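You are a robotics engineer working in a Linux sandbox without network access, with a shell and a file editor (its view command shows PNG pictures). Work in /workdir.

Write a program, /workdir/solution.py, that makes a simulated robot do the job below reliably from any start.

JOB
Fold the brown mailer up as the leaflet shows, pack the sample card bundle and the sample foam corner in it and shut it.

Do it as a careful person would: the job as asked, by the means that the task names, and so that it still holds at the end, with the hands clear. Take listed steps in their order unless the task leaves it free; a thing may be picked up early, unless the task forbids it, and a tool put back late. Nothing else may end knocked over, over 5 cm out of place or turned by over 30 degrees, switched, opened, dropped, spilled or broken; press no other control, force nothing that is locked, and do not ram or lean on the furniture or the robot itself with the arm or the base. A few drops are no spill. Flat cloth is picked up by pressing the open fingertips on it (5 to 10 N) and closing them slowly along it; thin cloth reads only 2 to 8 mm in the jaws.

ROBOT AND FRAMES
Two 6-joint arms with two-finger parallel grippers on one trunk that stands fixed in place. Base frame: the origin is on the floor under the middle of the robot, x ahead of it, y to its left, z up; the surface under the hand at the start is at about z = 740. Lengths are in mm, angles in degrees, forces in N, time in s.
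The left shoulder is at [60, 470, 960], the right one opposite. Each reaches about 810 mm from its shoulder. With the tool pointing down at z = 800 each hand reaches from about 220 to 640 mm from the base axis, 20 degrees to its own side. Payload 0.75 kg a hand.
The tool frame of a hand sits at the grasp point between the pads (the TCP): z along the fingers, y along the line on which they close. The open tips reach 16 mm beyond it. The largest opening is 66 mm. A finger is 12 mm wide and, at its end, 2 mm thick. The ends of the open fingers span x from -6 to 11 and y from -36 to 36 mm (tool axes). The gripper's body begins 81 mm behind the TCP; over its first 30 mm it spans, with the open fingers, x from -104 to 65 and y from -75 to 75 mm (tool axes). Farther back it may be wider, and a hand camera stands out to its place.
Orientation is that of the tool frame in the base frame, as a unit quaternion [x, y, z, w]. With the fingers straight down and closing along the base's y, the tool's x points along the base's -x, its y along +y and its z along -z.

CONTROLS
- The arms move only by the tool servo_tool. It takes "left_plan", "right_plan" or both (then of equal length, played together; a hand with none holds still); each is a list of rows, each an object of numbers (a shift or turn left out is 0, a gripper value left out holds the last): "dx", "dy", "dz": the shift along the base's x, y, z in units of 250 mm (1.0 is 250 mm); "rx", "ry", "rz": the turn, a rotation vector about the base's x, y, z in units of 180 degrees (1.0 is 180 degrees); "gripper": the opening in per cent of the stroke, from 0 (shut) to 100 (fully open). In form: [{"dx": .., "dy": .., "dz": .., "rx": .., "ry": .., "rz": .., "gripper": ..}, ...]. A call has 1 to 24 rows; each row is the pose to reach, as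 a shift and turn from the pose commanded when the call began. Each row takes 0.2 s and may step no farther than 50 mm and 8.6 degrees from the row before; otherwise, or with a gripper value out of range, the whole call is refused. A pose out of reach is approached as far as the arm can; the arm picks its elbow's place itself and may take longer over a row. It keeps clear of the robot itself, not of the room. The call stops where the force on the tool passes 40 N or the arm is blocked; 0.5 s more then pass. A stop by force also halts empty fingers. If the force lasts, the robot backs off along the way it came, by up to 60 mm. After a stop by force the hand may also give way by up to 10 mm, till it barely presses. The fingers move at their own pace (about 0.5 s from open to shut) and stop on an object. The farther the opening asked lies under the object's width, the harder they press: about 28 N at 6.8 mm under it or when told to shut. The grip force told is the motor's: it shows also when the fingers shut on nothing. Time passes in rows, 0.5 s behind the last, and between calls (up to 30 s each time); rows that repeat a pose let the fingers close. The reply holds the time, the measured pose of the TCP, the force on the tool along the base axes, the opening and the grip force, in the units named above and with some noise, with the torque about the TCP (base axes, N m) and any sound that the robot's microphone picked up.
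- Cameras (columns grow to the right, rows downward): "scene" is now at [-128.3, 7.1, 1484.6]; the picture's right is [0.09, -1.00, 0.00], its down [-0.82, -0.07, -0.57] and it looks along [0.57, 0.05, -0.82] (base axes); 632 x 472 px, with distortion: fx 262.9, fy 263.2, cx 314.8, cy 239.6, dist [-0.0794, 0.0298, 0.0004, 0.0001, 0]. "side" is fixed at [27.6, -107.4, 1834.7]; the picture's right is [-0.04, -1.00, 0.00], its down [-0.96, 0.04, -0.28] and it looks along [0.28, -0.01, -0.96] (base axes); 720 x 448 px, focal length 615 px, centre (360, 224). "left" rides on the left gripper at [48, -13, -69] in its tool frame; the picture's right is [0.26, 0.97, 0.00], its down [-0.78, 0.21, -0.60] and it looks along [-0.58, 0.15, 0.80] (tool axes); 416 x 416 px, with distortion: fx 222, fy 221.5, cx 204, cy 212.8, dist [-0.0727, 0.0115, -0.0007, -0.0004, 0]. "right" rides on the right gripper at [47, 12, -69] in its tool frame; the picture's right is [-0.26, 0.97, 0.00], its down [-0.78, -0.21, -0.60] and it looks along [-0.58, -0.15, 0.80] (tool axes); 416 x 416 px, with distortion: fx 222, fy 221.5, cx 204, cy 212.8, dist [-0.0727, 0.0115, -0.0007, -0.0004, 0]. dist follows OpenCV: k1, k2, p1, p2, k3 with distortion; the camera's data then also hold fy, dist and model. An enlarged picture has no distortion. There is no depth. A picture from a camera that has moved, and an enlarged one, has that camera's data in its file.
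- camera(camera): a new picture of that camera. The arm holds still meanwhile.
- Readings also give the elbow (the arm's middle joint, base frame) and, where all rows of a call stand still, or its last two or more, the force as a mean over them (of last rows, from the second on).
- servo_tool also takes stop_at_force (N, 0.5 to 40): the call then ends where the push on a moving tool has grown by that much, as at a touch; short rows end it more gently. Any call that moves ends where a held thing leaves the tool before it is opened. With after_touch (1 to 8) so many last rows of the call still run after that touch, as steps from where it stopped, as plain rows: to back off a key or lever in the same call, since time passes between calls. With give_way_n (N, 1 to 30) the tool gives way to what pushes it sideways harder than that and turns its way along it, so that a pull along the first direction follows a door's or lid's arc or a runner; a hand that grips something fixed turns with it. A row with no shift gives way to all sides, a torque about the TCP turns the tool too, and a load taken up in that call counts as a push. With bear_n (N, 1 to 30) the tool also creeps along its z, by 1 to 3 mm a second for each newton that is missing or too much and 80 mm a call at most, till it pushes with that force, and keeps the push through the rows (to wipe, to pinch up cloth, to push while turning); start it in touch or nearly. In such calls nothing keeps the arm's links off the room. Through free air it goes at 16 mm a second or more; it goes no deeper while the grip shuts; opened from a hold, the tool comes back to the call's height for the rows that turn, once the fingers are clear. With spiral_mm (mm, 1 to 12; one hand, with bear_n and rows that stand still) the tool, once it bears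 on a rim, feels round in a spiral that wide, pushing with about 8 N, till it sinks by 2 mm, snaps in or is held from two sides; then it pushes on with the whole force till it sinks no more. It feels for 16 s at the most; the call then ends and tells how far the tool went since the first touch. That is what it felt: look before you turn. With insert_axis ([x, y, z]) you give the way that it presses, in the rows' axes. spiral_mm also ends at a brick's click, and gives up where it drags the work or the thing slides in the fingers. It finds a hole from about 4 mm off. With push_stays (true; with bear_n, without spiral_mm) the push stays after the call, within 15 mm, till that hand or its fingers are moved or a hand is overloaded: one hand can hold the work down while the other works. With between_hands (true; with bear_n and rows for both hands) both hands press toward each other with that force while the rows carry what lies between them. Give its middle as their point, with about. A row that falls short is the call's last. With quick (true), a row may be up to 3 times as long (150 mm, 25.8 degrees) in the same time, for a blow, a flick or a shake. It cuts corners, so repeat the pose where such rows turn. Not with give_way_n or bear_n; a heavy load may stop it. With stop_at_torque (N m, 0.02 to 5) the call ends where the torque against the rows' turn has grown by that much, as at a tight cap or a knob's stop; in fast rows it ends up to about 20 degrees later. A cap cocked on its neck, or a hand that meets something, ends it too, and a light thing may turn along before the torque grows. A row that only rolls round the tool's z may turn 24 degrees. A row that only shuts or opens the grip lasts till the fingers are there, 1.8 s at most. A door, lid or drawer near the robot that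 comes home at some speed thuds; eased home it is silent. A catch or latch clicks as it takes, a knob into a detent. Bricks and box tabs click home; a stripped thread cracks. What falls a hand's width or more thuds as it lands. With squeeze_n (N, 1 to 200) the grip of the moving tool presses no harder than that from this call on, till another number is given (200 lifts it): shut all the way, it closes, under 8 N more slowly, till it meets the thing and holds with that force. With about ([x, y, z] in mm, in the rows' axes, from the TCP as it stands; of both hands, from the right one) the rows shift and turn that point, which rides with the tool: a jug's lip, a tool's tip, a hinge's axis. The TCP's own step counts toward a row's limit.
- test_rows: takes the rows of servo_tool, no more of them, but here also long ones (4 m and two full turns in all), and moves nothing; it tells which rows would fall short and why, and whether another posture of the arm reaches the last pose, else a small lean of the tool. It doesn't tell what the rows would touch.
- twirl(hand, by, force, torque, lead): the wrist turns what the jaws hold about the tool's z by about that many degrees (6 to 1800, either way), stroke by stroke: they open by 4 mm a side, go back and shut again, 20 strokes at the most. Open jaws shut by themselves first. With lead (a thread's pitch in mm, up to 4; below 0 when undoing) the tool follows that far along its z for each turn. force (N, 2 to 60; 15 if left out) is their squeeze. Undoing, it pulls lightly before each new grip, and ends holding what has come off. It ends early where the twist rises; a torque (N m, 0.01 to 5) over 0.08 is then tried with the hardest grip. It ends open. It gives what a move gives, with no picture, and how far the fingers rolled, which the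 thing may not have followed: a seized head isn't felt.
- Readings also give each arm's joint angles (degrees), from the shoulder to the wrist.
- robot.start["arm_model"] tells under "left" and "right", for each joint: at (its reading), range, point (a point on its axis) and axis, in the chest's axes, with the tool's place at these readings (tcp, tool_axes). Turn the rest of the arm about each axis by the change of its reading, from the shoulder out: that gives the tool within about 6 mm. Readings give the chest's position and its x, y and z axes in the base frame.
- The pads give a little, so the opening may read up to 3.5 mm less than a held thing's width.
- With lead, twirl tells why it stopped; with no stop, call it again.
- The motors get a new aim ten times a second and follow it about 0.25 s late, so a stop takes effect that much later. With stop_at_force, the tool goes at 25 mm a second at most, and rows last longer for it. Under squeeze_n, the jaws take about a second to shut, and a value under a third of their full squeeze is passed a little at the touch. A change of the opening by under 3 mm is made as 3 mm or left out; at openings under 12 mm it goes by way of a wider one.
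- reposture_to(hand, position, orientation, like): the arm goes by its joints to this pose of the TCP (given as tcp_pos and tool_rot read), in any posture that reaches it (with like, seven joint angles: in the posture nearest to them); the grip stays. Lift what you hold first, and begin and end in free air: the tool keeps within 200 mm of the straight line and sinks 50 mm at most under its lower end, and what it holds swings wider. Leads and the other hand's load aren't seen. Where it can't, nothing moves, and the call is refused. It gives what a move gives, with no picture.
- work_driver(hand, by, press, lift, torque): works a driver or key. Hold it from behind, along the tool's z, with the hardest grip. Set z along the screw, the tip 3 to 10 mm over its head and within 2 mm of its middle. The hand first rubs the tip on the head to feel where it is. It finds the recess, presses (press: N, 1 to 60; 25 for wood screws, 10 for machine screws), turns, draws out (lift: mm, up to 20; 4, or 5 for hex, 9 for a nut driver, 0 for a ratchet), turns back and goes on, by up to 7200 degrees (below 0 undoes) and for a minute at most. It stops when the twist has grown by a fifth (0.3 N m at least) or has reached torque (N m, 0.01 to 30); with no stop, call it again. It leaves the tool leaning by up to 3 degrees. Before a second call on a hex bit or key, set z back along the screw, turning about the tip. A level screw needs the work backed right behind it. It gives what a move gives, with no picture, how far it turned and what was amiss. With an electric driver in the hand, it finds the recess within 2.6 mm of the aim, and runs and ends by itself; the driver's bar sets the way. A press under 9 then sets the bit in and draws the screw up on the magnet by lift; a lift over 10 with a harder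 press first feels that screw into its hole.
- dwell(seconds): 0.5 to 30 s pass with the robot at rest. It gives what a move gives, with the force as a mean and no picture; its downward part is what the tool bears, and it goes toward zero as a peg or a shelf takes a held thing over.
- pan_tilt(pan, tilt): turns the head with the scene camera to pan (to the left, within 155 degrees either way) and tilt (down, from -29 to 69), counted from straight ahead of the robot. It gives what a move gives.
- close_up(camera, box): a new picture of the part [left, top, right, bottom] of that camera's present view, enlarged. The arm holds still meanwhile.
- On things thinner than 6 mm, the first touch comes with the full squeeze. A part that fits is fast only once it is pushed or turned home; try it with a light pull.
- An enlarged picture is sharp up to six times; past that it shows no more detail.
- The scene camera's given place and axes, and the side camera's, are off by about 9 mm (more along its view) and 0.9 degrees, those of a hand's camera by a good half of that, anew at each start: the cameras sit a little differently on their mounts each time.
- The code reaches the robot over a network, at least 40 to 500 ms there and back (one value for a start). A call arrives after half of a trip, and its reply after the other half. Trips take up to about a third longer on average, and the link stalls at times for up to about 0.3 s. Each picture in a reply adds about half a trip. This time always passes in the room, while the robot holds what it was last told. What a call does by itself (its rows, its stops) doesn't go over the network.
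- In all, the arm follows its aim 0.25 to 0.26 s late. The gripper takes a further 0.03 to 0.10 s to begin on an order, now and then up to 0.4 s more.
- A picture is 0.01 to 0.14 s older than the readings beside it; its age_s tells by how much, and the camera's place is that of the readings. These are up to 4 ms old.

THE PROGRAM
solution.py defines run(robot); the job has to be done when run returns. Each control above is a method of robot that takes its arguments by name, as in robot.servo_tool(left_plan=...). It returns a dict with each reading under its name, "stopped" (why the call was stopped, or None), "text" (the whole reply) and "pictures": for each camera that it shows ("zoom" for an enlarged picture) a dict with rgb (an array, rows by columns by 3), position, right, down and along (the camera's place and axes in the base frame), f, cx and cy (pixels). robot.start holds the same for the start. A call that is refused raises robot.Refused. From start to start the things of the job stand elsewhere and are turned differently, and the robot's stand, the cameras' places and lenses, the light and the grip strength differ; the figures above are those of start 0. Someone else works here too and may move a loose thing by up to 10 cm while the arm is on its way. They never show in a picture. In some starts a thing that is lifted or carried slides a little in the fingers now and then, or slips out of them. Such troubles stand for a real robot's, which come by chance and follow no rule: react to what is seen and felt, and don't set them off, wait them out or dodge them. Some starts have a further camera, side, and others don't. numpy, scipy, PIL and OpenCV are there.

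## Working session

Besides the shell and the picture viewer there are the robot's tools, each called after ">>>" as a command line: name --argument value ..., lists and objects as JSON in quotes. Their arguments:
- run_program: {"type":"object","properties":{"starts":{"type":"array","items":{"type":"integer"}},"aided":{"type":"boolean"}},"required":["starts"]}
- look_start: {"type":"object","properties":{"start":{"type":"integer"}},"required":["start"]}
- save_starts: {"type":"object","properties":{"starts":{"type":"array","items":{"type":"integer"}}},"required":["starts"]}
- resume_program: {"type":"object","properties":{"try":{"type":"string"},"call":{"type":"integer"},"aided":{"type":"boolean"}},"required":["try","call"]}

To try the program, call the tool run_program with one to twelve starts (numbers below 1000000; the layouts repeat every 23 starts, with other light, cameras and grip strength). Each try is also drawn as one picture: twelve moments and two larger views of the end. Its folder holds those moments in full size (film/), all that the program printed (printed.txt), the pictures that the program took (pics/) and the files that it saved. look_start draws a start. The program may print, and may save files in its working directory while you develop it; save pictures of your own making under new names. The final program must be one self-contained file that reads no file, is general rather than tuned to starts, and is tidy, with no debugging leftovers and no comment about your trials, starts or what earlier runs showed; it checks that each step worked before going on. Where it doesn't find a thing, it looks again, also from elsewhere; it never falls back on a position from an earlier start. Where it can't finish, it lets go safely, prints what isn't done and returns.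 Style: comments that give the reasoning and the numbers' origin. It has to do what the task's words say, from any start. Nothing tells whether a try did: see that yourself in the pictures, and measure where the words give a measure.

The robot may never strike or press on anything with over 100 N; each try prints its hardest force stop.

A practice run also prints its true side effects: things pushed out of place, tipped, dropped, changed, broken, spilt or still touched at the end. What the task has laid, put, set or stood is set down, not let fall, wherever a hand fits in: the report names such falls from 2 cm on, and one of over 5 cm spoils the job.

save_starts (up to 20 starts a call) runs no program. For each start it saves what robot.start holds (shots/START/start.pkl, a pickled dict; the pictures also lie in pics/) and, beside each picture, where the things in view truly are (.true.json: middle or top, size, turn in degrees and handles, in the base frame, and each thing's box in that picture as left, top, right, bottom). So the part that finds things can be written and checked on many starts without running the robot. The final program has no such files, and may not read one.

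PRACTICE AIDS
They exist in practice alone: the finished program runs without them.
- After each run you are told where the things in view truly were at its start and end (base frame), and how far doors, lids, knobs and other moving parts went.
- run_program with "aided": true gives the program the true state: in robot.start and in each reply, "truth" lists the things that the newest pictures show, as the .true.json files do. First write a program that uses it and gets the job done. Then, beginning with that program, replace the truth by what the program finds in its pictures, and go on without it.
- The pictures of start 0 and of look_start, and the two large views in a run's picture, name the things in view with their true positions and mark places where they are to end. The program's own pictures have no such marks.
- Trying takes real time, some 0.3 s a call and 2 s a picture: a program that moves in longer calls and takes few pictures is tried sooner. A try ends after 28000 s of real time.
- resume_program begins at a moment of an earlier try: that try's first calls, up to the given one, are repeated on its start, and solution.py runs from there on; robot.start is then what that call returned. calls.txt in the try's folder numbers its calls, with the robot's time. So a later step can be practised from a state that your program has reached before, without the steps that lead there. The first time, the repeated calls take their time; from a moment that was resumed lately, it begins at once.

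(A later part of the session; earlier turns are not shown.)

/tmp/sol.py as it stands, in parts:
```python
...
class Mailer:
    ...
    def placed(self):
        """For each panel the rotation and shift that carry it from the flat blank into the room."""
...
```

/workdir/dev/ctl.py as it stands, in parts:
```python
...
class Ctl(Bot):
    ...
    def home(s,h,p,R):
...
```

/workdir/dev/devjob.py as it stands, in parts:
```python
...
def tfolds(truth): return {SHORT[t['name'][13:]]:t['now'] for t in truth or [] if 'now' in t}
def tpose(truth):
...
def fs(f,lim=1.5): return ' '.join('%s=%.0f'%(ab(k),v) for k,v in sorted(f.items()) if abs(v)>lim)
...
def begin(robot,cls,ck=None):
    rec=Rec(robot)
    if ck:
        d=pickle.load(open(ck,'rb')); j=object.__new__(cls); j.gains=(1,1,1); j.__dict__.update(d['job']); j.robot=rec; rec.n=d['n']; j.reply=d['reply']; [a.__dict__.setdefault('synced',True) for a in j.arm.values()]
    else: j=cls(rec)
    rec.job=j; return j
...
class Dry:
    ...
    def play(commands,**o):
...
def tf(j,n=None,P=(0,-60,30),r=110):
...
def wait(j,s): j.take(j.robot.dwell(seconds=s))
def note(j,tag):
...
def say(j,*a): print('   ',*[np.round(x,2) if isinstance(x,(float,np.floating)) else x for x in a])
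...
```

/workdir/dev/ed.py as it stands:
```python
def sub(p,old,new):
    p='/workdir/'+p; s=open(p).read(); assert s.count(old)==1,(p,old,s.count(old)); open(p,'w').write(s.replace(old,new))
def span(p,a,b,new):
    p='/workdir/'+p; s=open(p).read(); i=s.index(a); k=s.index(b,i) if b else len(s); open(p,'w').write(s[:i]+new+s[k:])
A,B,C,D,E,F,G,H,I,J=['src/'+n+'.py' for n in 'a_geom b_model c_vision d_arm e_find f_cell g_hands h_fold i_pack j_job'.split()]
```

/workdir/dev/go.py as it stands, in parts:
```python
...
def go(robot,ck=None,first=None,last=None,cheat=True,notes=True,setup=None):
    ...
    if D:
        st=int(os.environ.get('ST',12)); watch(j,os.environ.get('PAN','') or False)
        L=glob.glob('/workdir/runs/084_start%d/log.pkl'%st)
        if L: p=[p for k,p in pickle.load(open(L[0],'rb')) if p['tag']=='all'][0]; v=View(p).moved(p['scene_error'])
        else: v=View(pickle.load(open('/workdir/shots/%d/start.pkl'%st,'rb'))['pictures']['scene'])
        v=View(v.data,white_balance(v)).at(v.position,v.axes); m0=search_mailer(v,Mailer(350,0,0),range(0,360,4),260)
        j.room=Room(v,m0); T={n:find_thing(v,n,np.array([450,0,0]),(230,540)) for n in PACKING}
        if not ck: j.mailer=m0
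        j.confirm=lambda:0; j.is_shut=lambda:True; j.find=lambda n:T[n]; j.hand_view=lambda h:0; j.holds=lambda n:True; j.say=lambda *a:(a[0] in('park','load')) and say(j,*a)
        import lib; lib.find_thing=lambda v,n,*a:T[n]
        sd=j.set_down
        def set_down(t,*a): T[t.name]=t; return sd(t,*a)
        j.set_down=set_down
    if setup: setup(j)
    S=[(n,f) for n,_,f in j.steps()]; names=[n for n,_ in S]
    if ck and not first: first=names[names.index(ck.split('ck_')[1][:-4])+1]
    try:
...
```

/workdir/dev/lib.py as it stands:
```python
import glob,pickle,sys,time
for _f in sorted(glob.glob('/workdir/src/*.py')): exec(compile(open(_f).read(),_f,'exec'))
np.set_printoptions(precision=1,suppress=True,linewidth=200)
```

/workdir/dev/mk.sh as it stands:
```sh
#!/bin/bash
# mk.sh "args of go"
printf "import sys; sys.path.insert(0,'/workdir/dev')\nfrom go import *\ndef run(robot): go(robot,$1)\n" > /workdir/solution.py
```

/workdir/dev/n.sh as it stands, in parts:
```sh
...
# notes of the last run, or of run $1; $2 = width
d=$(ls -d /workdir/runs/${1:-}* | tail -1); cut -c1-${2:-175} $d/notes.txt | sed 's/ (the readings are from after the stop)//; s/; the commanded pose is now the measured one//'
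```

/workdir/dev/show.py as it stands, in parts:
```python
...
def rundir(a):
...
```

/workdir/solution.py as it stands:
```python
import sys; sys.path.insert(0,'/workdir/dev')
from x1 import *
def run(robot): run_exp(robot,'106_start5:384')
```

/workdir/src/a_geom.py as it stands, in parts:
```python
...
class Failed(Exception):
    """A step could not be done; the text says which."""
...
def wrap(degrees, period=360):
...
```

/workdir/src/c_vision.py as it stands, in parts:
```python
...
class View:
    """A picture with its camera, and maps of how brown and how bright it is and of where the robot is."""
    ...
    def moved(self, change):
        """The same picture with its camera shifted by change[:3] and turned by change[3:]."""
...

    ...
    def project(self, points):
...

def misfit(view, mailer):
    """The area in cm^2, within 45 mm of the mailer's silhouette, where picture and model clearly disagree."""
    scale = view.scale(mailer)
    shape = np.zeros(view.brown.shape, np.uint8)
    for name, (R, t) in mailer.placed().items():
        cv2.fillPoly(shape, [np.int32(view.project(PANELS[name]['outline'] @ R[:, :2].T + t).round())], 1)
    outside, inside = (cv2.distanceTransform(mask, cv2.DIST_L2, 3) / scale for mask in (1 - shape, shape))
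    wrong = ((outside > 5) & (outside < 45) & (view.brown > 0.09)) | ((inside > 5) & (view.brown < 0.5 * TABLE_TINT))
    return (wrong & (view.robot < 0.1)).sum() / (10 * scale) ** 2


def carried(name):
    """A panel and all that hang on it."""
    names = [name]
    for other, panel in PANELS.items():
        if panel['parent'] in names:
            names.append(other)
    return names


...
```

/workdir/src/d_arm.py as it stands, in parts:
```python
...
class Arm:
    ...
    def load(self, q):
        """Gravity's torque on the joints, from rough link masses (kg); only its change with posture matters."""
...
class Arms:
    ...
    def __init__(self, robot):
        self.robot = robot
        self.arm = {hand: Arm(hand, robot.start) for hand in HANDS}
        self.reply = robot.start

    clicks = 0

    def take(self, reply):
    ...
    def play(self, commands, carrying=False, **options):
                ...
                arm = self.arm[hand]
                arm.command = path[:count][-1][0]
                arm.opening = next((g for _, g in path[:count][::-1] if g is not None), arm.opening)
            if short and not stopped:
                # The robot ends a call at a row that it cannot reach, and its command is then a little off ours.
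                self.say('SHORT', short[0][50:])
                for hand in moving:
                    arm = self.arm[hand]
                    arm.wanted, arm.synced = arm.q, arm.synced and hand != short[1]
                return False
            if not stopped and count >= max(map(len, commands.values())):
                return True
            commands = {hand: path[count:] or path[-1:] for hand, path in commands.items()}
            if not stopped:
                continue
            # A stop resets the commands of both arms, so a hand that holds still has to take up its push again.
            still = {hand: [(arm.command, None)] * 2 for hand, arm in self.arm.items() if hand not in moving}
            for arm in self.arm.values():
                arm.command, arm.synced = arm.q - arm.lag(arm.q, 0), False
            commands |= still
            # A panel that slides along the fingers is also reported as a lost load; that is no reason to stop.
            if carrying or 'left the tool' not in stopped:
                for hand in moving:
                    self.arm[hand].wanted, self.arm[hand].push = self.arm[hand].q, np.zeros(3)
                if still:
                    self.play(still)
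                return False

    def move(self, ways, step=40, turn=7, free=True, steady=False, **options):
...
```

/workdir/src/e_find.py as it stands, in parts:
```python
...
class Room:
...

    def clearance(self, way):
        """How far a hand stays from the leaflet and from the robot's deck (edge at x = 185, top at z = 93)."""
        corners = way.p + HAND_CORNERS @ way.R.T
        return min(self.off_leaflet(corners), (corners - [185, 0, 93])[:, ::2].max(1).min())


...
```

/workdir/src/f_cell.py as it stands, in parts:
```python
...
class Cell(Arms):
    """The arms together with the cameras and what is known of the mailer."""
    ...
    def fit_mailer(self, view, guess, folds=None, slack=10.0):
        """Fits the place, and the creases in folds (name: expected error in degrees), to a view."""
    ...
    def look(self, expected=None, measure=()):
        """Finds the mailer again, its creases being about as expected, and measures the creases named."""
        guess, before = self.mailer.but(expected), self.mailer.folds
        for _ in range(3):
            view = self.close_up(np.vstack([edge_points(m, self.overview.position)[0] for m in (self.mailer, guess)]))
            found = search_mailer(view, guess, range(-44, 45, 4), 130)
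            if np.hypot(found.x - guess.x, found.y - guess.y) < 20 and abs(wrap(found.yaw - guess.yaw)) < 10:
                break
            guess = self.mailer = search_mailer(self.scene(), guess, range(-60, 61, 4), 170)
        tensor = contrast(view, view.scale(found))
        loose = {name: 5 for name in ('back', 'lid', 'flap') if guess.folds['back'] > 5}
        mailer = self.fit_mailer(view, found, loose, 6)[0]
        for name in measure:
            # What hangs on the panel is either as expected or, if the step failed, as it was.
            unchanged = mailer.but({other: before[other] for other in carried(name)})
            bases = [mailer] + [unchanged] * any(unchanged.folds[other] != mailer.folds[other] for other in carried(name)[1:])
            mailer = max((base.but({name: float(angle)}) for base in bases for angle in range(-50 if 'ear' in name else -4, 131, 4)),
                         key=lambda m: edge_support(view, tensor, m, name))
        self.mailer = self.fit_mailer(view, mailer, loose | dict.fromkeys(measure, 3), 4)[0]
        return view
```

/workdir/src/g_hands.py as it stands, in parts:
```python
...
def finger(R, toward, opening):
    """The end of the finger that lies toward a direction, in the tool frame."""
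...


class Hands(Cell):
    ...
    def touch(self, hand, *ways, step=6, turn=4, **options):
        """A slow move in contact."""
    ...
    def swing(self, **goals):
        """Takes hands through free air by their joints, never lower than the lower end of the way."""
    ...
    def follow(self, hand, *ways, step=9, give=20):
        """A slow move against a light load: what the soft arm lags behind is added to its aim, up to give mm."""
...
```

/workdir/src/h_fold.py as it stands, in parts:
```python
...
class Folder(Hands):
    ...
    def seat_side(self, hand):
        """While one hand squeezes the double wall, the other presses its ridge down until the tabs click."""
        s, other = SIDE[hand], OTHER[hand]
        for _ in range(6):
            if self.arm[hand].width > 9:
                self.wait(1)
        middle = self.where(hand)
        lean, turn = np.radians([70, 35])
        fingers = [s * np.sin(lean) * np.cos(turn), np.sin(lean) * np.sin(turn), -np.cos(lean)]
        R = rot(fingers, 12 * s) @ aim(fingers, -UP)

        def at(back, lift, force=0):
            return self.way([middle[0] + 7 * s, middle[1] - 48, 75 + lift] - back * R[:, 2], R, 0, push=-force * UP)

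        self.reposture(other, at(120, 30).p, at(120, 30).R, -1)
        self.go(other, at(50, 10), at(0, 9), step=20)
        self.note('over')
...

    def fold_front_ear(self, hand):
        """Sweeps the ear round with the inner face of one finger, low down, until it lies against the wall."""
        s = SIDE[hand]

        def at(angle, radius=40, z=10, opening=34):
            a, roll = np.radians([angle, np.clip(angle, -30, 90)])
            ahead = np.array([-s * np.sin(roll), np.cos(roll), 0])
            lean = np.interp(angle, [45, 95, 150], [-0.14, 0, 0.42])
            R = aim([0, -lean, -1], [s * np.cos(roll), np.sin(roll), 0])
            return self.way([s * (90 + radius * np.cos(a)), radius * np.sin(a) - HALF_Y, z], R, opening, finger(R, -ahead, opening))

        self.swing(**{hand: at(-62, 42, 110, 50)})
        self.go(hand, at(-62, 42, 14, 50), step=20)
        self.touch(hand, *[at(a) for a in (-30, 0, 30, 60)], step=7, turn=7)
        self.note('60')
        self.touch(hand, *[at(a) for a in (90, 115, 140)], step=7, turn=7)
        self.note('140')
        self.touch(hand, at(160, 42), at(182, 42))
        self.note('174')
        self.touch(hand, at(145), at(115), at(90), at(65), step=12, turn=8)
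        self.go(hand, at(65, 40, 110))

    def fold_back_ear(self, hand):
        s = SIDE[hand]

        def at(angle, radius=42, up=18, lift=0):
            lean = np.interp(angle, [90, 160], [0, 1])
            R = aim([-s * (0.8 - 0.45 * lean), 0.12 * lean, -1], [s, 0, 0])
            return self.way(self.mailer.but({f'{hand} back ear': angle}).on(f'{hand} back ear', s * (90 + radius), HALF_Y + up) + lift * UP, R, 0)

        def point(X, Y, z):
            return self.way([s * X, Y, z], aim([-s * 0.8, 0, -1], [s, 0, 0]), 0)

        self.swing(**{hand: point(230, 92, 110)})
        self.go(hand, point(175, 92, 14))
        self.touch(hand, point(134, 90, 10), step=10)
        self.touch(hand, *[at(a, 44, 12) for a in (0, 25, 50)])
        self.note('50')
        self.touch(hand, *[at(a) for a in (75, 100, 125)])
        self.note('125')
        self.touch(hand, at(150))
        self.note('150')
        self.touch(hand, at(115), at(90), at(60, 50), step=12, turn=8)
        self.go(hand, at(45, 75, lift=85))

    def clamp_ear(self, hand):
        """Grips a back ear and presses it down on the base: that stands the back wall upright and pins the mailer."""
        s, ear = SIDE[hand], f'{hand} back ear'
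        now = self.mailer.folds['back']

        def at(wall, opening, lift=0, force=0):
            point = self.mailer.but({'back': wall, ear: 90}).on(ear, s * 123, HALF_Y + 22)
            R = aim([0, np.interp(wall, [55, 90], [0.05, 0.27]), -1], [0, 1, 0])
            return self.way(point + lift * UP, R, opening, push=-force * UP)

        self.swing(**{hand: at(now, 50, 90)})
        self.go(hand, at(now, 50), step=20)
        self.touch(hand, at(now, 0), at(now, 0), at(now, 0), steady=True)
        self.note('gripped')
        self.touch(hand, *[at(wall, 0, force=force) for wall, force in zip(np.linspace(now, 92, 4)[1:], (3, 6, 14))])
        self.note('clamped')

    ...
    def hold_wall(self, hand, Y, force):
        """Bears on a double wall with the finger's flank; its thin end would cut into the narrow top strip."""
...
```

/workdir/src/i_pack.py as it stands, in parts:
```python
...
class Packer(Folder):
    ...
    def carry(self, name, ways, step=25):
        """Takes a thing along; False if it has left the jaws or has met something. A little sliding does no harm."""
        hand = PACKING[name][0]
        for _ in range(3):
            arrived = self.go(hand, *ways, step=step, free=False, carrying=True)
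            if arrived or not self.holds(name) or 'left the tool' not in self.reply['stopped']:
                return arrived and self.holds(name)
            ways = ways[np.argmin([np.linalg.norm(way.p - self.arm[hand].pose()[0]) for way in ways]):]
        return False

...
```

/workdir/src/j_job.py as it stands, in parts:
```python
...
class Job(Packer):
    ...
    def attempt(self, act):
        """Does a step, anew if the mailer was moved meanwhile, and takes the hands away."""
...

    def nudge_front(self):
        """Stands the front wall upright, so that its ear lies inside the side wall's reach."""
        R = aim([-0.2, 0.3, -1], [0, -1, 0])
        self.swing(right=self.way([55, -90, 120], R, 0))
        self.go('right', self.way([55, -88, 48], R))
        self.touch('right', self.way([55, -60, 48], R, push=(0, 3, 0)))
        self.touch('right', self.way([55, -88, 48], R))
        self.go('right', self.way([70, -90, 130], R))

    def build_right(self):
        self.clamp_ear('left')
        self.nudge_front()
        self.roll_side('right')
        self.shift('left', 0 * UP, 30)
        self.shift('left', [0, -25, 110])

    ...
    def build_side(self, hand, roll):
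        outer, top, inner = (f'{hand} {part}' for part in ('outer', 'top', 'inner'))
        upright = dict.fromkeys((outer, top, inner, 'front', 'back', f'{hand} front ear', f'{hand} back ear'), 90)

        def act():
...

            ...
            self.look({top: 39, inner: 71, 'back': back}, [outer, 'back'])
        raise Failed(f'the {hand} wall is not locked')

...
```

View /workdir/v/a.png

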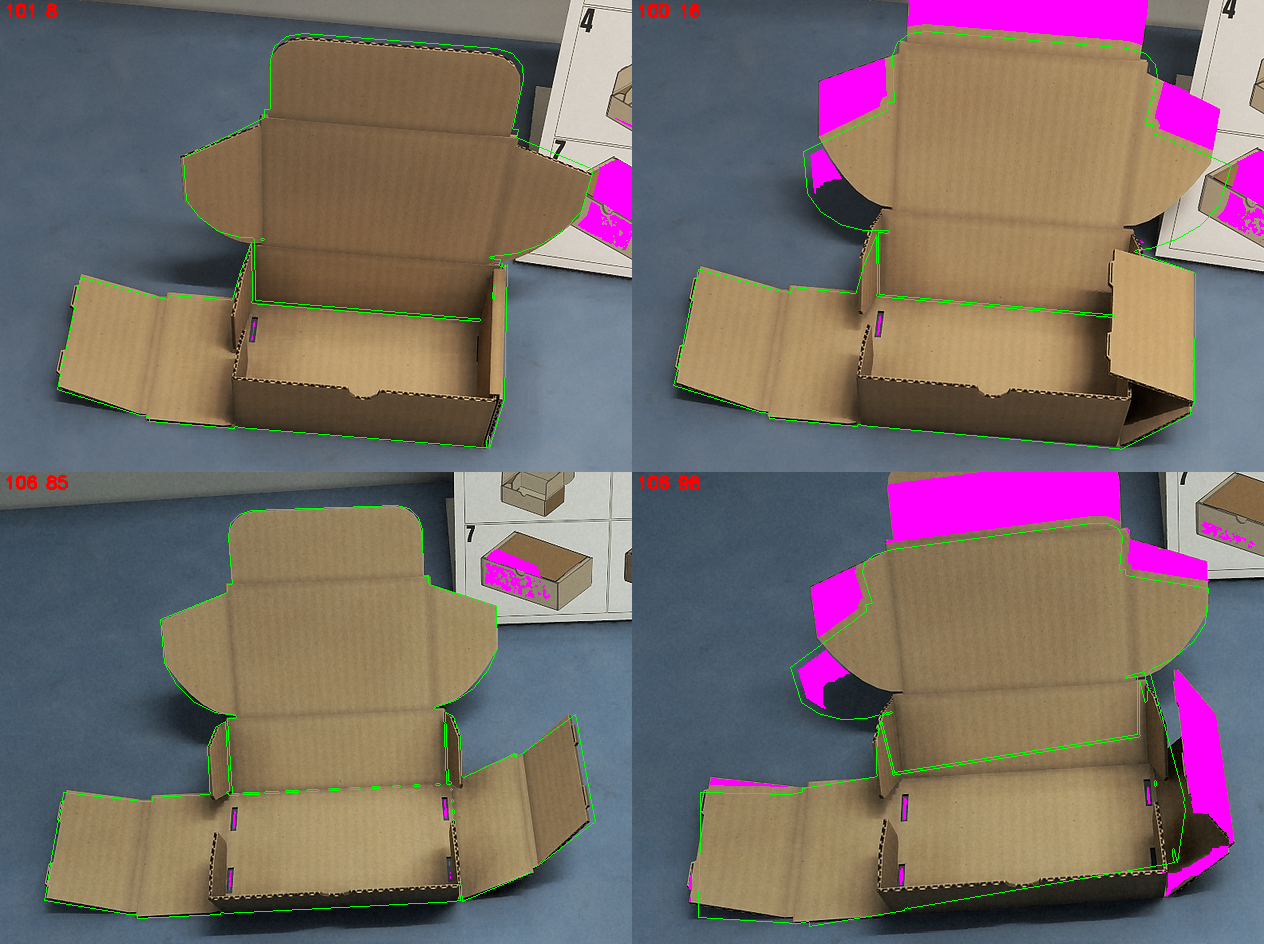

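```bash
cd /workdir/dev; python3 - <<'EOF'
from ed import *
span(C,'def misfit(view, mailer):','def carried(name):','')
sub(E,'''    def clearance(self, way):''','''    def misfit(self, view, mailer):
        """The area in cm^2, within 45 mm of the mailer's silhouette, where picture and model clearly disagree."""
        def covered(*outlines):
            mask = np.zeros(view.brown.shape, np.uint8)
            for points in outlines:
                cv2.fillPoly(mask, [np.int32(view.project(points).round())], 1)
            return mask

        scale = view.scale(mailer)
        shape = covered(*[PANELS[name]['outline'] @ R[:, :2].T + t for name, (R, t) in mailer.placed().items()])
        table, leaflet = (covered(outline @ np.eye(2, 3)) for outline in (self.table, self.leaflet))
        outside, inside = (cv2.distanceTransform(mask, cv2.DIST_L2, 3) / scale for mask in (1 - shape, shape))
        wrong = ((outside > 5) & (outside < 45) & (table > leaflet) & (view.brown > 0.09)) | ((inside > 5) & (view.brown < 0.5 * TABLE_TINT))
        return (wrong & (view.robot < 0.1)).sum() / (10 * scale) ** 2

    def clearance(self, way):''')
sub(F,'''        self.mailer = self.fit_mailer(view, mailer, loose | dict.fromkeys(measure, 3), 4)[0]
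        return view
''','''        self.mailer = self.fit_mailer(view, mailer, loose | dict.fromkeys(measure, 3), 4)[0]
        return view

    def look_among(self, outcomes, measure):
        """Tries each outcome that a step may have had, keeps the one that fits the pictures best and returns it."""
        before, results = self.mailer, []
        for expected in outcomes:
            self.mailer = before
            view = self.look(expected, measure)
            results.append((self.room.misfit(view, self.mailer), self.mailer, expected))
        self.say('misfits', *[result[0] for result in results])
        _, self.mailer, expected = min(results, key=lambda result: result[0])
        return expected
''')
span(H,'    def fold_front_ear(self, hand):','    def fold_back_ear(self, hand):','''    def fold_front_ear(self, hand):
        """One finger sweeps the ear round while the other backs the wall, which would keep any outward bend."""
        s = SIDE[hand]
        R = aim([-0.2 * s, 0, -1], [s, 0, 0])

        def at(angle, radius, behind=0, z=34):
            a = np.radians(angle)
            opening = max(radius * np.sin(a) + behind, 0)
            return self.way([s * (90 + radius * np.cos(a)), radius * np.sin(a) - HALF_Y, z], R, opening, finger(R, [0, 1, 0], opening))

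        self.swing(**{hand: at(-75, 50, z=130)})
        self.go(hand, at(-75, 50), step=25)
        self.follow(hand, at(-20, 38), at(20, 36, 8), at(55, 33, 16))
        self.note('55')
        self.follow(hand, at(80, 32, 12), at(100, 32, 6), at(130, 32, 4))
        self.note('130')
        self.arm[hand].trim = self.arm[hand].trim / 2
        # 11 mm are the two boards and the wedge of a fold of 170 degrees, which springs back to a right angle.
        self.touch(hand, at(150, 33, 2), *[at(163, 34, 1)] * 3, step=7)
        self.note('pinched')
        self.arm[hand].trim = np.zeros(3)
        self.touch(hand, at(150, 33, 2), at(125, 32, 4), at(95, 32, 6), at(60, 36, 14), step=10)
        self.go(hand, at(55, 40, 14, 130))

''')
sub(H,'''zip(np.linspace(now, 92, 4)[1:], (3, 6, 14))''','''zip(np.linspace(now, 92, 4)[1:], (4, 8, 20))''')
sub(H,'''                self.wait(1)
        middle =''','''                self.wait(1)
        if self.arm[hand].width > 14:
            return
        middle =''')
sub(H,'''presses its ridge down until the tabs click."""''','''presses its ridge down until the tabs click.

        The jaws creep shut on three boards, 9 mm; if they stay wider, an ear is caught and pressing would only crush it.
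        """''')
span(J,'    def nudge_front(self):','    def build_right(self):','')
sub(J,'''        self.nudge_front()
''','')
span(J,'''        for _ in range(3):
            back = self.mailer''','''        raise Failed(f'the {hand} wall is not locked')''','''        for _ in range(3):
            # A wall that is not locked springs back, its top strip creased or not.
            sprung = [{outer: 50, top: 39, inner: 71}, {outer: 50, top: 2, inner: 64}]
            self.attempt(act)
            if self.look_among([upright] + sprung, [outer, 'back', f'{hand} wing']) is upright and self.mailer.folds[outer] > 78:
                # The tabs have caught; a push on the middle of the wall takes them right home.
                self.attempt(lambda: self.hold_wall(hand, -10, 24))
                return self.look(upright)
''')
sub(D,'''                    arm.wanted, arm.synced = arm.q, arm.synced and hand != short[1]
                return False''','''                    arm.wanted, arm.synced = arm.q, arm.synced and hand != short[1]
                self.stopped = short[0]
                return False''')
sub(D,'''                    self.play(still)
                return False''','''                    self.play(still)
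                self.stopped = stopped
                return False''')
sub(D,'''        self.reply = robot.start

    clicks = 0
''','''        self.reply, self.clicks, self.stopped = robot.start, 0, ''
''')
sub(I,"not in self.reply['stopped']","not in self.stopped")
sub('dev/devjob.py',"j.gains=(1,1,1); j.__dict__","j.gains=(1,1,1); j.clicks=0; j.stopped=''; j.__dict__")
sub('dev/go.py',"j.confirm=lambda:0;","j.confirm=lambda:0; j.look_among=lambda o,m:(j.look(o[0]),o[0])[1];")
EOF
cd ..; cat > dev/t52.py <<'EOF'
from devjob import *
from show import rundir
for run,i,ck,hand in (('101',7,('100','426'),'right'),('101',19,('101','488'),'left'),('100',16,('100','426'),'right'),('106',98,('106','384'),'right'),('106',96,('106','384'),'right')):
    p=pickle.load(open(rundir(run)+'/log.pkl','rb'))[i][1]
    j=object.__new__(Job); j.__dict__.update(pickle.load(open(rundir(ck[0])+'/ck_%s.pkl'%ck[1],'rb'))['job'])
    v=View(p,p.get('gains',(1,1,1))).moved(p['scene_error']); j.close_up=lambda *a:v; j.scene=lambda:v
    j.look=lambda *a:Cell.look.__globals__['_look'](j,*a)
    outer, top, inner = (f'{hand} {part}' for part in ('outer', 'top', 'inner'))
    upright = dict.fromkeys((outer, top, inner, 'front', 'back', f'{hand} front ear', f'{hand} back ear'), 90)
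    t=time.time(); e=j.look_among([upright,{outer: 50, top: 39, inner: 71}, {outer: 50, top: 2, inner: 64}],[outer,'back',hand+' wing'])
    m=j.mailer; tp=tpose(p['truth']); print(run,i,'(%+.0f %+.0f %+.0f)'%(m.x-tp[0],m.y-tp[1],wrap(m.yaw-tp[2])),fs(m.folds),'|',fs(tfolds(p['truth'])),'%.1fs'%(time.time()-t))
EOF
cd dev; python3 t52.py; cd ..; cat dev/dry.py; ST=2 PAN=body python3 dev/dry.py 2>&1 | cut -c1-200 | sed -n 1,60p
```

```text
    misfits 0.03 5.36 155.98
101 7 (+5 +0 -0) back=88 flap=2 front=90 lbe=78 lfe=90 li=19 lw=21 lid=-3 rbe=90 rfe=90 ri=18 ro=90 | lbe=81 lfe=92 li=21 lw=16 rfe=90 ri=100 ro=90 rt=80 5.0s
    misfits 0.0 0.0 0.0
101 19 (+6 +0 -0) back=88 flap=2 front=90 lbe=90 lfe=90 li=19 lo=89 lw=76 lid=-2 rbe=90 rfe=90 ri=90 ro=90 rt=90 | lbe=90 lfe=90 li=100 lo=90 lt=79 lw=76 rfe=90 ri=86 ro=90 rt=93 4.5s
    misfits 1.74 0.24 0.54
100 16 (+5 +0 -0) back=58 flap=9 front=86 lbe=78 lfe=90 li=19 lw=21 lid=-4 rbe=78 rfe=86 ri=71 ro=51 rt=39 rw=-3 | lbe=81 lfe=92 li=21 lw=16 rbe=81 rfe=90 ri=71 ro=52 rt=39 4.5s
    misfits 164.89 5.32 0.75
106 98 (+3 +1 +1) back=55 flap=9 front=86 lbe=82 lfe=94 li=21 lw=20 rbe=81 rfe=94 ri=64 ro=54 rt=2 rw=10 | lbe=81 lfe=92 li=21 lw=15 rbe=80 rfe=92 ri=64 ro=53 4.6s
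    misfits 122.59 5.06 0.55
106 96 (+2 +1 +1) back=54 flap=9 front=86 lbe=82 lfe=94 li=21 lw=20 lid=2 rbe=81 rfe=94 ri=64 ro=53 rt=2 | lbe=81 lfe=92 li=21 lw=15 rbe=80 rfe=92 ri=64 ro=53 4.6s
import sys,os,runpy; sys.path.insert(0,'/workdir/dev')
import devjob
os.makedirs('/tmp/dry',exist_ok=True); os.chdir('/tmp/dry')
runpy.run_path('/workdir/solution.py')['run'](devjob.Dry())
   ! run:3 seat_side:193 arms=3(rail/rail); l q5=2;
   ! seat_side:194 go:36 arms=8(rail/rail);
   ! seat_side:200 touch:40 arms=9(rail/rail);
   ! shift:65 go:36 arms=8(rail/rail);
   ! seat_side:213 go:36 arms=15(f-/d405);
   ! run:3 seat_side:214 l q5=2;
== x
```

```bash
cd /workdir/dev; python3 - <<'EOF'
from ed import *
span(J,'''            # A wall that is not locked springs back''','''        raise Failed(f'the {hand} wall is not locked')''','''            # A wall that is not locked springs back, its top strip creased or not, and so does the back wall.
            back = min(self.mailer.folds['back'] + 8, 90)
            sprung = [{outer: 50, top: 39, inner: 71, 'back': back}, {outer: 50, top: 2, inner: 64, 'back': back}]
            self.attempt(act)
            if self.look_among([upright] + sprung, [f'{hand} wing']) is upright:
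                # The tabs have caught; a push on the middle of the wall takes them right home.
                self.attempt(lambda: self.hold_wall(hand, -10, 24))
                return self.look(upright)
            self.look({}, [outer, 'back'])
''')
sub('dev/t52.py',"[upright,{outer: 50, top: 39, inner: 71}, {outer: 50, top: 2, inner: 64}],[outer,'back',hand+' wing']","[upright]+[{outer: 50, top: t, inner: i,'back':min(j.mailer.folds['back']+8,90)} for t,i in((39,71),(2,64))],[hand+' wing']")
EOF
python3 t52.py; cd ..; dev/mk.sh "last='right'"; ST=2 PAN=body python3 dev/dry.py 2>&1 | cut -c1-200 | sed -n '/== front/,$p'
```

```text
    misfits 0.03 89.22 150.9
101 7 (+5 +0 -0) back=88 flap=3 front=90 lbe=78 lfe=90 li=19 lw=21 lid=-3 rbe=90 rfe=90 ri=90 ro=90 rt=90 | lbe=81 lfe=92 li=21 lw=16 rfe=90 ri=100 ro=90 rt=80 1.9s
    misfits 0.0 38.05 37.28
101 19 (+6 +0 -0) back=88 flap=2 front=90 lbe=90 lfe=90 li=90 lo=90 lt=90 lw=76 lid=-3 rbe=90 rfe=90 ri=90 ro=90 rt=90 | lbe=90 lfe=90 li=100 lo=90 lt=79 lw=76 rfe=90 ri=86 ro=90 rt=93 1.5s
    misfits 89.89 0.24 2.65
100 16 (+5 +1 -0) back=58 flap=9 front=86 lbe=78 lfe=90 li=19 lw=21 lid=-4 rbe=78 rfe=86 ri=71 ro=50 rt=39 rw=-3 | lbe=81 lfe=92 li=21 lw=16 rbe=81 rfe=90 ri=71 ro=52 rt=39 1.5s
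    misfits 105.19 5.11 1.08
106 98 (+2 +3 +1) back=51 flap=11 front=86 lbe=82 lfe=94 li=21 lw=20 lid=6 rbe=81 rfe=94 ri=64 ro=50 rt=2 | lbe=81 lfe=92 li=21 lw=15 rbe=80 rfe=92 ri=64 ro=53 1.7s
    misfits 120.58 4.79 0.92
106 96 (+2 +3 +1) back=51 flap=7 front=86 lbe=82 lfe=94 li=21 lw=20 lid=5 rbe=81 rfe=94 ri=64 ro=50 rt=2 | lbe=81 lfe=92 li=21 lw=15 rbe=80 rfe=92 ri=64 ro=53 1.7s
== front
   ! fold_back_ear:323 touch:40 l rail:left wing=-1;
== ears
   ! place:69 drag:53 r d405:right wing=6;
   ! shift:65 go:36 r d405:right wing=6;
   ! act:129 seat_side:193 arms=16(f+/rail); l q5=1;
   ! seat_side:194 go:36 arms=8(rail/rail);
   ! seat_side:200 touch:40 arms=9(rail/rail);
   ! shift:65 go:36 arms=8(rail/rail);
   ! seat_side:213 go:36 arms=15(f-/d405);
   ! act:129 seat_side:214 l q5=0;
== right
```

```bash
cd /workdir; cat >> dev/go.py <<'EOF'
def guard(j):
    f=j.fold_front_ear
    def g(h):
        f(h); v=tf(j,'front',(0,-70,30),100); print('   front after ear',v,tf.__globals__['fs'](tfolds(j.robot.truth)))
        if v<74: raise Failed('front %.0f'%v)
    if not getattr(j,'dry',0): j.fold_front_ear=g
EOF
dev/mk.sh "cheat=False,setup=guard"
```

```text
(no output)
```

>>> run_program --starts '[3,17]' --aided true

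```text
start 3: the program ran to its end; ended at 564 s after 331 calls; force stops 5, the hardest at 44 N; side effects: sample box left front ear is still touched; picture: runs/108_start3/film.png
truly, at the start (base frame, mm): brown mailer middle [372.0, 7.0, 741.0], turned -53.0 degrees; sample card bundle middle [593.0, 298.0, 748.0], turned -44.0 degrees; brown mailer inside top [375.0, 9.0, 743.0], turned -53.0 degrees; sample foam corner middle [356.0, -371.0, 748.0], turned -116.0 degrees; brown mailer right front ear middle [372.0, -137.0, 741.0], turned to -0.0 degrees (shut 90.0, open 0.0); brown mailer front wall middle [302.0, -46.0, 741.0], turned to 0.0 degrees (shut 90.0, open 0.0); brown mailer right outer wall middle [448.0, -93.0, 741.0], turned to -0.0 degrees (shut 90.0, open 0.0); brown mailer right wall top middle [469.0, -120.0, 741.0], turned to 0.0 degrees (shut 90.0, open 0.0); brown mailer right inner wall middle [489.0, -148.0, 741.0], turned to 0.0 degrees (shut 90.0, open 0.0); brown mailer left front ear middle [234.0, 46.0, 741.0], turned to -0.0 degrees (shut 90.0, open 0.0); brown mailer right back ear middle [511.0, -32.0, 741.0], turned to 0.0 degrees (shut 90.0, open 0.0); brown mailer back wall middle [442.0, 60.0, 741.0], turned to -0.0 degrees (shut 90.0, open 0.0); brown mailer left outer wall middle [297.0, 107.0, 741.0], turned to -0.0 degrees (shut 90.0, open 0.0); brown mailer left wall top middle [276.0, 135.0, 741.0], turned to 0.0 degrees (shut 90.0, open 0.0)
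truly, at the end (base frame, mm): brown mailer middle [401.0, 403.0, 834.0], turned -37.0 degrees; sample card bundle middle [413.0, 445.0, 748.0], turned -29.0 degrees; brown mailer inside top [403.0, 406.0, 832.0], turned -37.0 degrees; sample foam corner middle [356.0, -371.0, 748.0], turned -116.0 degrees; brown mailer left front ear middle [308.0, 436.0, 930.0], turned to -27.2 degrees (shut 90.0, open 0.0); brown mailer front wall middle [401.0, 379.0, 901.0], turned to 77.0 degrees (shut 90.0, open 0.0); brown mailer left outer wall middle [303.0, 475.0, 860.0], turned to -1.7 degrees (shut 90.0, open 0.0); brown mailer left wall top middle [275.0, 495.0, 866.0], turned to 1.1 degrees (shut 90.0, open 0.0); brown mailer left inner wall middle [257.0, 520.0, 881.0], turned to 24.1 degrees (shut 90.0, open 0.0); brown mailer left back ear middle [343.0, 529.0, 810.0], turned to 0.1 degrees (shut 90.0, open 0.0); brown mailer right front ear middle [481.0, 304.0, 885.0], turned to -36.9 degrees (shut 90.0, open 0.0); brown mailer back wall middle [434.0, 463.0, 785.0], turned to 34.9 degrees (shut 90.0, open 0.0); brown mailer right outer wall middle [501.0, 331.0, 810.0], turned to 3.8 degrees (shut 90.0, open 0.0); brown mailer left lid wing middle [402.0, 594.0, 801.0], turned to 18.9 degrees (shut 90.0, open 0.0); brown mailer right wall top middle [529.0, 312.0, 804.0], turned to 1.1 degrees (shut 90.0, open 0.0); brown mailer lid middle [482.0, 533.0, 772.0], turned to 7.0 degrees (shut 90.0, open 0.0)
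truly, parts that move: brown mailer right front ear turns from 90 (shut) to 0 (open) degrees: -0 at the start, -75.3 to -0 on the way, -36.9 at the end; brown mailer front wall turns from 90 (shut) to 0 (open) degrees: 0 at the start, 0 to 160.9 on the way, 77 at the end; brown mailer right outer wall turns from 90 (shut) to 0 (open) degrees: -0 at the start, -0 to 21.2 on the way, 3.8 at the end; brown mailer right wall top turns from 90 (shut) to 0 (open) degrees: 0 at the start, -0.8 to 1.1 on the way, 1.1 at the end; brown mailer right inner wall turns from 90 (shut) to 0 (open) degrees: 0 at the start, 0 to 55.5 on the way, 23.7 at the end; brown mailer left front ear turns from 90 (shut) to 0 (open) degrees: -0 at the start, -75.3 to 14.1 on the way, -27.2 at the end; brown mailer right back ear turns from 90 (shut) to 0 (open) degrees: 0 at the start, 0 to 19.4 on the way, 9.4 at the end; brown mailer back wall turns from 90 (shut) to 0 (open) degrees: -0 at the start, -0 to 121.8 on the way, 34.9 at the end
FAILED the left arm does not reach [ 734. -254.  866.]

start 17: the program ran to its end; ended at 694 s after 355 calls; force stops 19, the hardest at 46 N; side effects: sample box left front ear is still touched; picture: runs/108_start17/film.png
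truly, at the start (base frame, mm): brown mailer middle [248.0, 89.0, 741.0], turned -111.0 degrees; sample card bundle middle [371.0, 436.0, 748.0], turned 152.0 degrees; brown mailer inside top [251.0, 88.0, 743.0], turned -111.0 degrees; sample foam corner middle [351.0, -303.0, 748.0], turned -146.0 degrees; brown mailer right lid wing middle [374.0, -71.0, 741.0], turned to 0.0 degrees (shut 90.0, open 0.0); brown mailer right back ear middle [289.0, -49.0, 741.0], turned to 0.0 degrees (shut 90.0, open 0.0); brown mailer lid middle [411.0, 28.0, 741.0], turned to -0.0 degrees (shut 90.0, open 0.0); brown mailer back wall middle [330.0, 58.0, 741.0], turned to -0.0 degrees (shut 90.0, open 0.0); brown mailer tuck flap middle [489.0, -1.0, 741.0], turned to -0.0 degrees (shut 90.0, open 0.0); brown mailer right outer wall middle [204.0, -28.0, 741.0], turned to -0.0 degrees (shut 90.0, open 0.0); brown mailer left inner wall middle [316.0, 271.0, 741.0], turned to 0.0 degrees (shut 90.0, open 0.0); brown mailer right wall top middle [192.0, -61.0, 741.0], turned to 0.0 degrees (shut 90.0, open 0.0); brown mailer left lid wing middle [448.0, 126.0, 741.0], turned to 0.0 degrees (shut 90.0, open 0.0); brown mailer left back ear middle [369.0, 166.0, 741.0], turned to 0.0 degrees (shut 90.0, open 0.0); brown mailer left wall top middle [304.0, 239.0, 741.0], turned to 0.0 degrees (shut 90.0, open 0.0); brown mailer right inner wall middle [180.0, -93.0, 741.0], turned to 0.0 degrees (shut 90.0, open 0.0)
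truly, at the end (base frame, mm): brown mailer middle [396.0, 448.0, 831.0], turned -3.0 degrees; sample card bundle middle [371.0, 436.0, 748.0], turned 152.0 degrees; sample foam corner middle [351.0, -303.0, 748.0], turned -146.0 degrees; brown mailer left front ear middle [303.0, 436.0, 932.0], turned to 3.4 degrees (shut 90.0, open 0.0); brown mailer left outer wall middle [275.0, 453.0, 862.0], turned to 0.7 degrees (shut 90.0, open 0.0); brown mailer left wall top middle [242.0, 455.0, 871.0], turned to 1.1 degrees (shut 90.0, open 0.0); brown mailer left inner wall middle [213.0, 468.0, 886.0], turned to 23.5 degrees (shut 90.0, open 0.0); brown mailer front wall middle [414.0, 430.0, 905.0], turned to 56.7 degrees (shut 90.0, open 0.0); brown mailer left back ear middle [275.0, 513.0, 811.0], turned to 0.7 degrees (shut 90.0, open 0.0); brown mailer back wall middle [386.0, 509.0, 782.0], turned to 54.2 degrees (shut 90.0, open 0.0); brown mailer right front ear middle [521.0, 411.0, 883.0], turned to -38.1 degrees (shut 90.0, open 0.0); brown mailer left lid wing middle [290.0, 601.0, 809.0], turned to 19.4 degrees (shut 90.0, open 0.0); brown mailer right outer wall middle [517.0, 442.0, 800.0], turned to 0.7 degrees (shut 90.0, open 0.0); brown mailer lid middle [389.0, 595.0, 776.0], turned to 0.0 degrees (shut 90.0, open 0.0); brown mailer right back ear middle [498.0, 503.0, 754.0], turned to 0.7 degrees (shut 90.0, open 0.0); brown mailer right wall top middle [551.0, 441.0, 792.0], turned to 0.4 degrees (shut 90.0, open 0.0)
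truly, parts that move: brown mailer right lid wing turns from 90 (shut) to 0 (open) degrees: 0 at the start, 0 to 3.6 on the way, 1 at the end; brown mailer right back ear turns from 90 (shut) to 0 (open) degrees: 0 at the start, -0.1 to 0.8 on the way, 0.7 at the end; brown mailer lid turns from 90 (shut) to 0 (open) degrees: -0 at the start, -18.3 to 49.1 on the way, 0 at the end; brown mailer back wall turns from 90 (shut) to 0 (open) degrees: -0 at the start, -2.4 to 127.1 on the way, 54.2 at the end; brown mailer tuck flap turns from 90 (shut) to 0 (open) degrees: -0 at the start, -0 to 0.7 on the way, 0.6 at the end; brown mailer right outer wall turns from 90 (shut) to 0 (open) degrees: -0 at the start, -0 to 2.5 on the way, 0.7 at the end; brown mailer left inner wall turns from 90 (shut) to 0 (open) degrees: 0 at the start, 0 to 55.8 on the way, 23.5 at the end; brown mailer right wall top turns from 90 (shut) to 0 (open) degrees: 0 at the start, -0.4 to 1.2 on the way, 0.4 at the end
FAILED the left front ear panel does not stay folded
```

```bash
cd /workdir; cut -c1-190 runs/108_start3/notes.txt | sed 's/ (the readings are from after the stop)//; s/; the commanded pose is now the measured one//' | head -90
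```

```text
CK cal 50
    park card bundle 10 [410. 440.   0.] 0.28
    pick card bundle [0. 0. 0.] 0.0 0.88
    gripped 49.2 [-99.5 349.6   2.9]
    down 49.2 [-324.8  293.4    3.3]
#76 look 367 7 -53 (-5 -0 -0 t0)  
CK space 76
    drag (-115, 85, 5) (195, 0, 5)
#89 look 346 91 -61 (-5 -0 +0 t0)  
    drag (-115, 85, 5) (195, 0, 5)
#100 look 339 102 -64 (-5 -1 -0 t0)  
    landed [3.2 2.  0.1] -2.18 [0.52, -0.65, -0.06] [ 2.1 -3.2 24.2]
    landed [ 2.3 -0.4 -0.2] -1.76 [0.47, -0.65, -0.02] [ 1.9 -3.7 23.3]
    bitten 63.2 12.7 [ 2.2 -2.8 24.5]
    tilted 48.0 0.1 [ 2.  -2.3 14.7]
#117 look 338 106 -64 (-5 -0 -0 t0) front=8/10 
    landed [ 2.   0.7 -0.3] -2.08 [0.61, -0.72, -0.08] [ 1.7 -3.9 27.7]
    bitten 62.4 13.0 [ 1.9 -3.7 23.8]
    tilted 57.6 10.3 [ 0.3  0.5 17.4]
#132 look 338 106 -64 (-5 -0 -0 t0) front=30/32 
    landed [-0.6  0.9  0.1] -1.5 [-0.78, -0.59, -0.06] [ 0.4  0.8 28.1]
    bitten 53.6 13.1 [ 4.2 -3.5 21.4]
    tilted 51.2 11.4 [ 0.   1.4 21. ]
#148 look 339 105 -65 (-5 -0 +0 t0) lw=20/20 
  under l[-102,190,16] w40 F[-9,-3,8] r[74,-41,3] w0 F[-2,4,21] |  [344,105,-65,0] 
  hooked l[-86,122,116] w40 F[-3,3,-3] r[75,-41,3] w0 F[0,1,23] | back=46 lw=38 lid=8 [345,105,-66,0] 
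  in l[-66,232,27] w0 F[-2,-3,0] r[75,-41,3] w0 F[-1,2,23] | back=17 [346,104,-66,0] 
  70 l[-52,91,71] w0 F[0,5,3] r[75,-44,3] w0 F[2,-2,27] | back=46 lid=48 [338,103,-62,0] 
  over l[-2,28,38] w0 F[0,8,7] r[75,-45,3] w0 F[1,-1,27] | back=122 lid=-8 [335,103,-60,0]  c[-277, 211, 8] yaw36 t0 f[438, -187, 8] yaw-51 t0
#178 look 330 101 -60 (-4 -1 -0 t0) back=50/55 
CK back 178
    drag (-30, 15, 5) (195, 0, 5)
#188 look 396 13 -84 (-5 +0 +0 t0)  
    drag (-125, -15, 5) (195, 0, 5)
#198 look 394 6 -88 (-5 +0 +0 t0)  
    landed [-1.2 -0.2 -0. ] -1.81 [-1.11, -0.07, -0.08] [ 0.1 -1.3 30.7]
    bitten 62.8 11.7 [ 0.2 -1.8 23.7]
    tilted 60.8 12.7 [-2.   1.4 21.7]
#214 look 394 6 -88 (-5 +0 +0 t0) li=23/24 
    landed [-0.2 -1.1 -1.4] -1.77 [0.83, 0.0, 0.04] [ 1.4  1.8 23.7]
    bitten 64.8 12.6 [ 1.1  1.4 22.1]
    tilted 60.8 11.6 [-1.9 -1.5 17.5]
#231 look 394 6 -88 (-5 +0 +0 t0) ri=23/24 
STOP 239 stopped in row 6 (left hand): the held thing left the tool
  shut 2 l[-49,-62,4] w11 F[-5,-4,18] r[76,21,5] w0 F[-1,0,31] | back=48 front=76 [399,6,-87,0] 
  130 l[-34,-31,36] w0 F[-1,-7,2] r[77,22,6] w0 F[1,0,27] | back=48 front=131 [399,6,-88,0] 
  152 l[-34,-17,20] w0 F[0,-10,20] r[77,22,6] w0 F[-1,0,31] | back=48 front=161 lfe=-75 rfe=-75 [400,6,-88,0] 
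#259 look 394 5 -88 (-5 -0 -0 t0) front=85/nan 
CK front 259
  55 l[-111,-52,33] w42 F[-3,-4,2] r[66,7,6] w0 F[-2,2,24] | back=48 front=130 lfe=2 rfe=-37 [401,5,-89,0] 
  130 l[-70,-44,35] w28 F[-2,-2,2] r[66,7,6] w0 F[-1,1,26] | back=48 front=130 lfe=-7 rfe=-37 [401,5,-89,0] 
  pinched l[-59,-51,33] w11 F[-2,-2,0] r[66,7,6] w0 F[-1,3,27] | back=48 front=112 lfe=-7 rfe=-37 [401,5,-89,0] 
   front after ear 84.6 back=48 front=85 lfe=-7 lid=5 rfe=-37 ri=24
#282 look 398 5 -91 (-4 +1 +0 t0) lfe=-6/-7 
  55 l[-120,-44,33] w41 F[-22,-11,12] r[68,9,6] w0 F[5,-2,31] | back=48 front=127 lfe=14 lo=-9 lt=6 rfe=-37 [407,3,-93,2] 
STOP 299 stopped in row 2 (right hand): the force on the tool passed its limit at 43 N
STOP 303 stopped in row 2 (right hand): the force on the tool passed its limit at 43 N
STOP 305 stopped in row 8 (left hand): the force on the tool passed its limit at 44 N
STOP 307 stopped in row 8 (left hand): the force on the tool passed its limit at 43 N
  130 l[-110,-24,31] w28 F[-3,-3,5] r[77,16,6] w0 F[7,1,33] | back=48 front=126 lfe=11 lo=-6 lt=5 rfe=-37 [419,-8,-95,2] 
STOP 310 stopped in row 11 (left hand): the force on the tool passed its limit at 43 N
  pinched l[-110,-20,31] w18 F[-3,-3,6] r[77,17,7] w0 F[7,1,28] | back=48 front=127 lfe=10 lo=-6 lt=4 rfe=-37 [419,-8,-95,1] 
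   front after ear 113.1 back=7 front=113 lfe=13 li=24 lo=-4 rbe=19 rfe=-37 ri=24 ro=21
#325 look 715 -284 -102 (+312 -678 -66 t49) lfe=90/-27 ~ back=46/34
    drag (-30, 15, 5) (30, 15, 5)
FAILED the left arm does not reach [ 734. -254.  866.]
```

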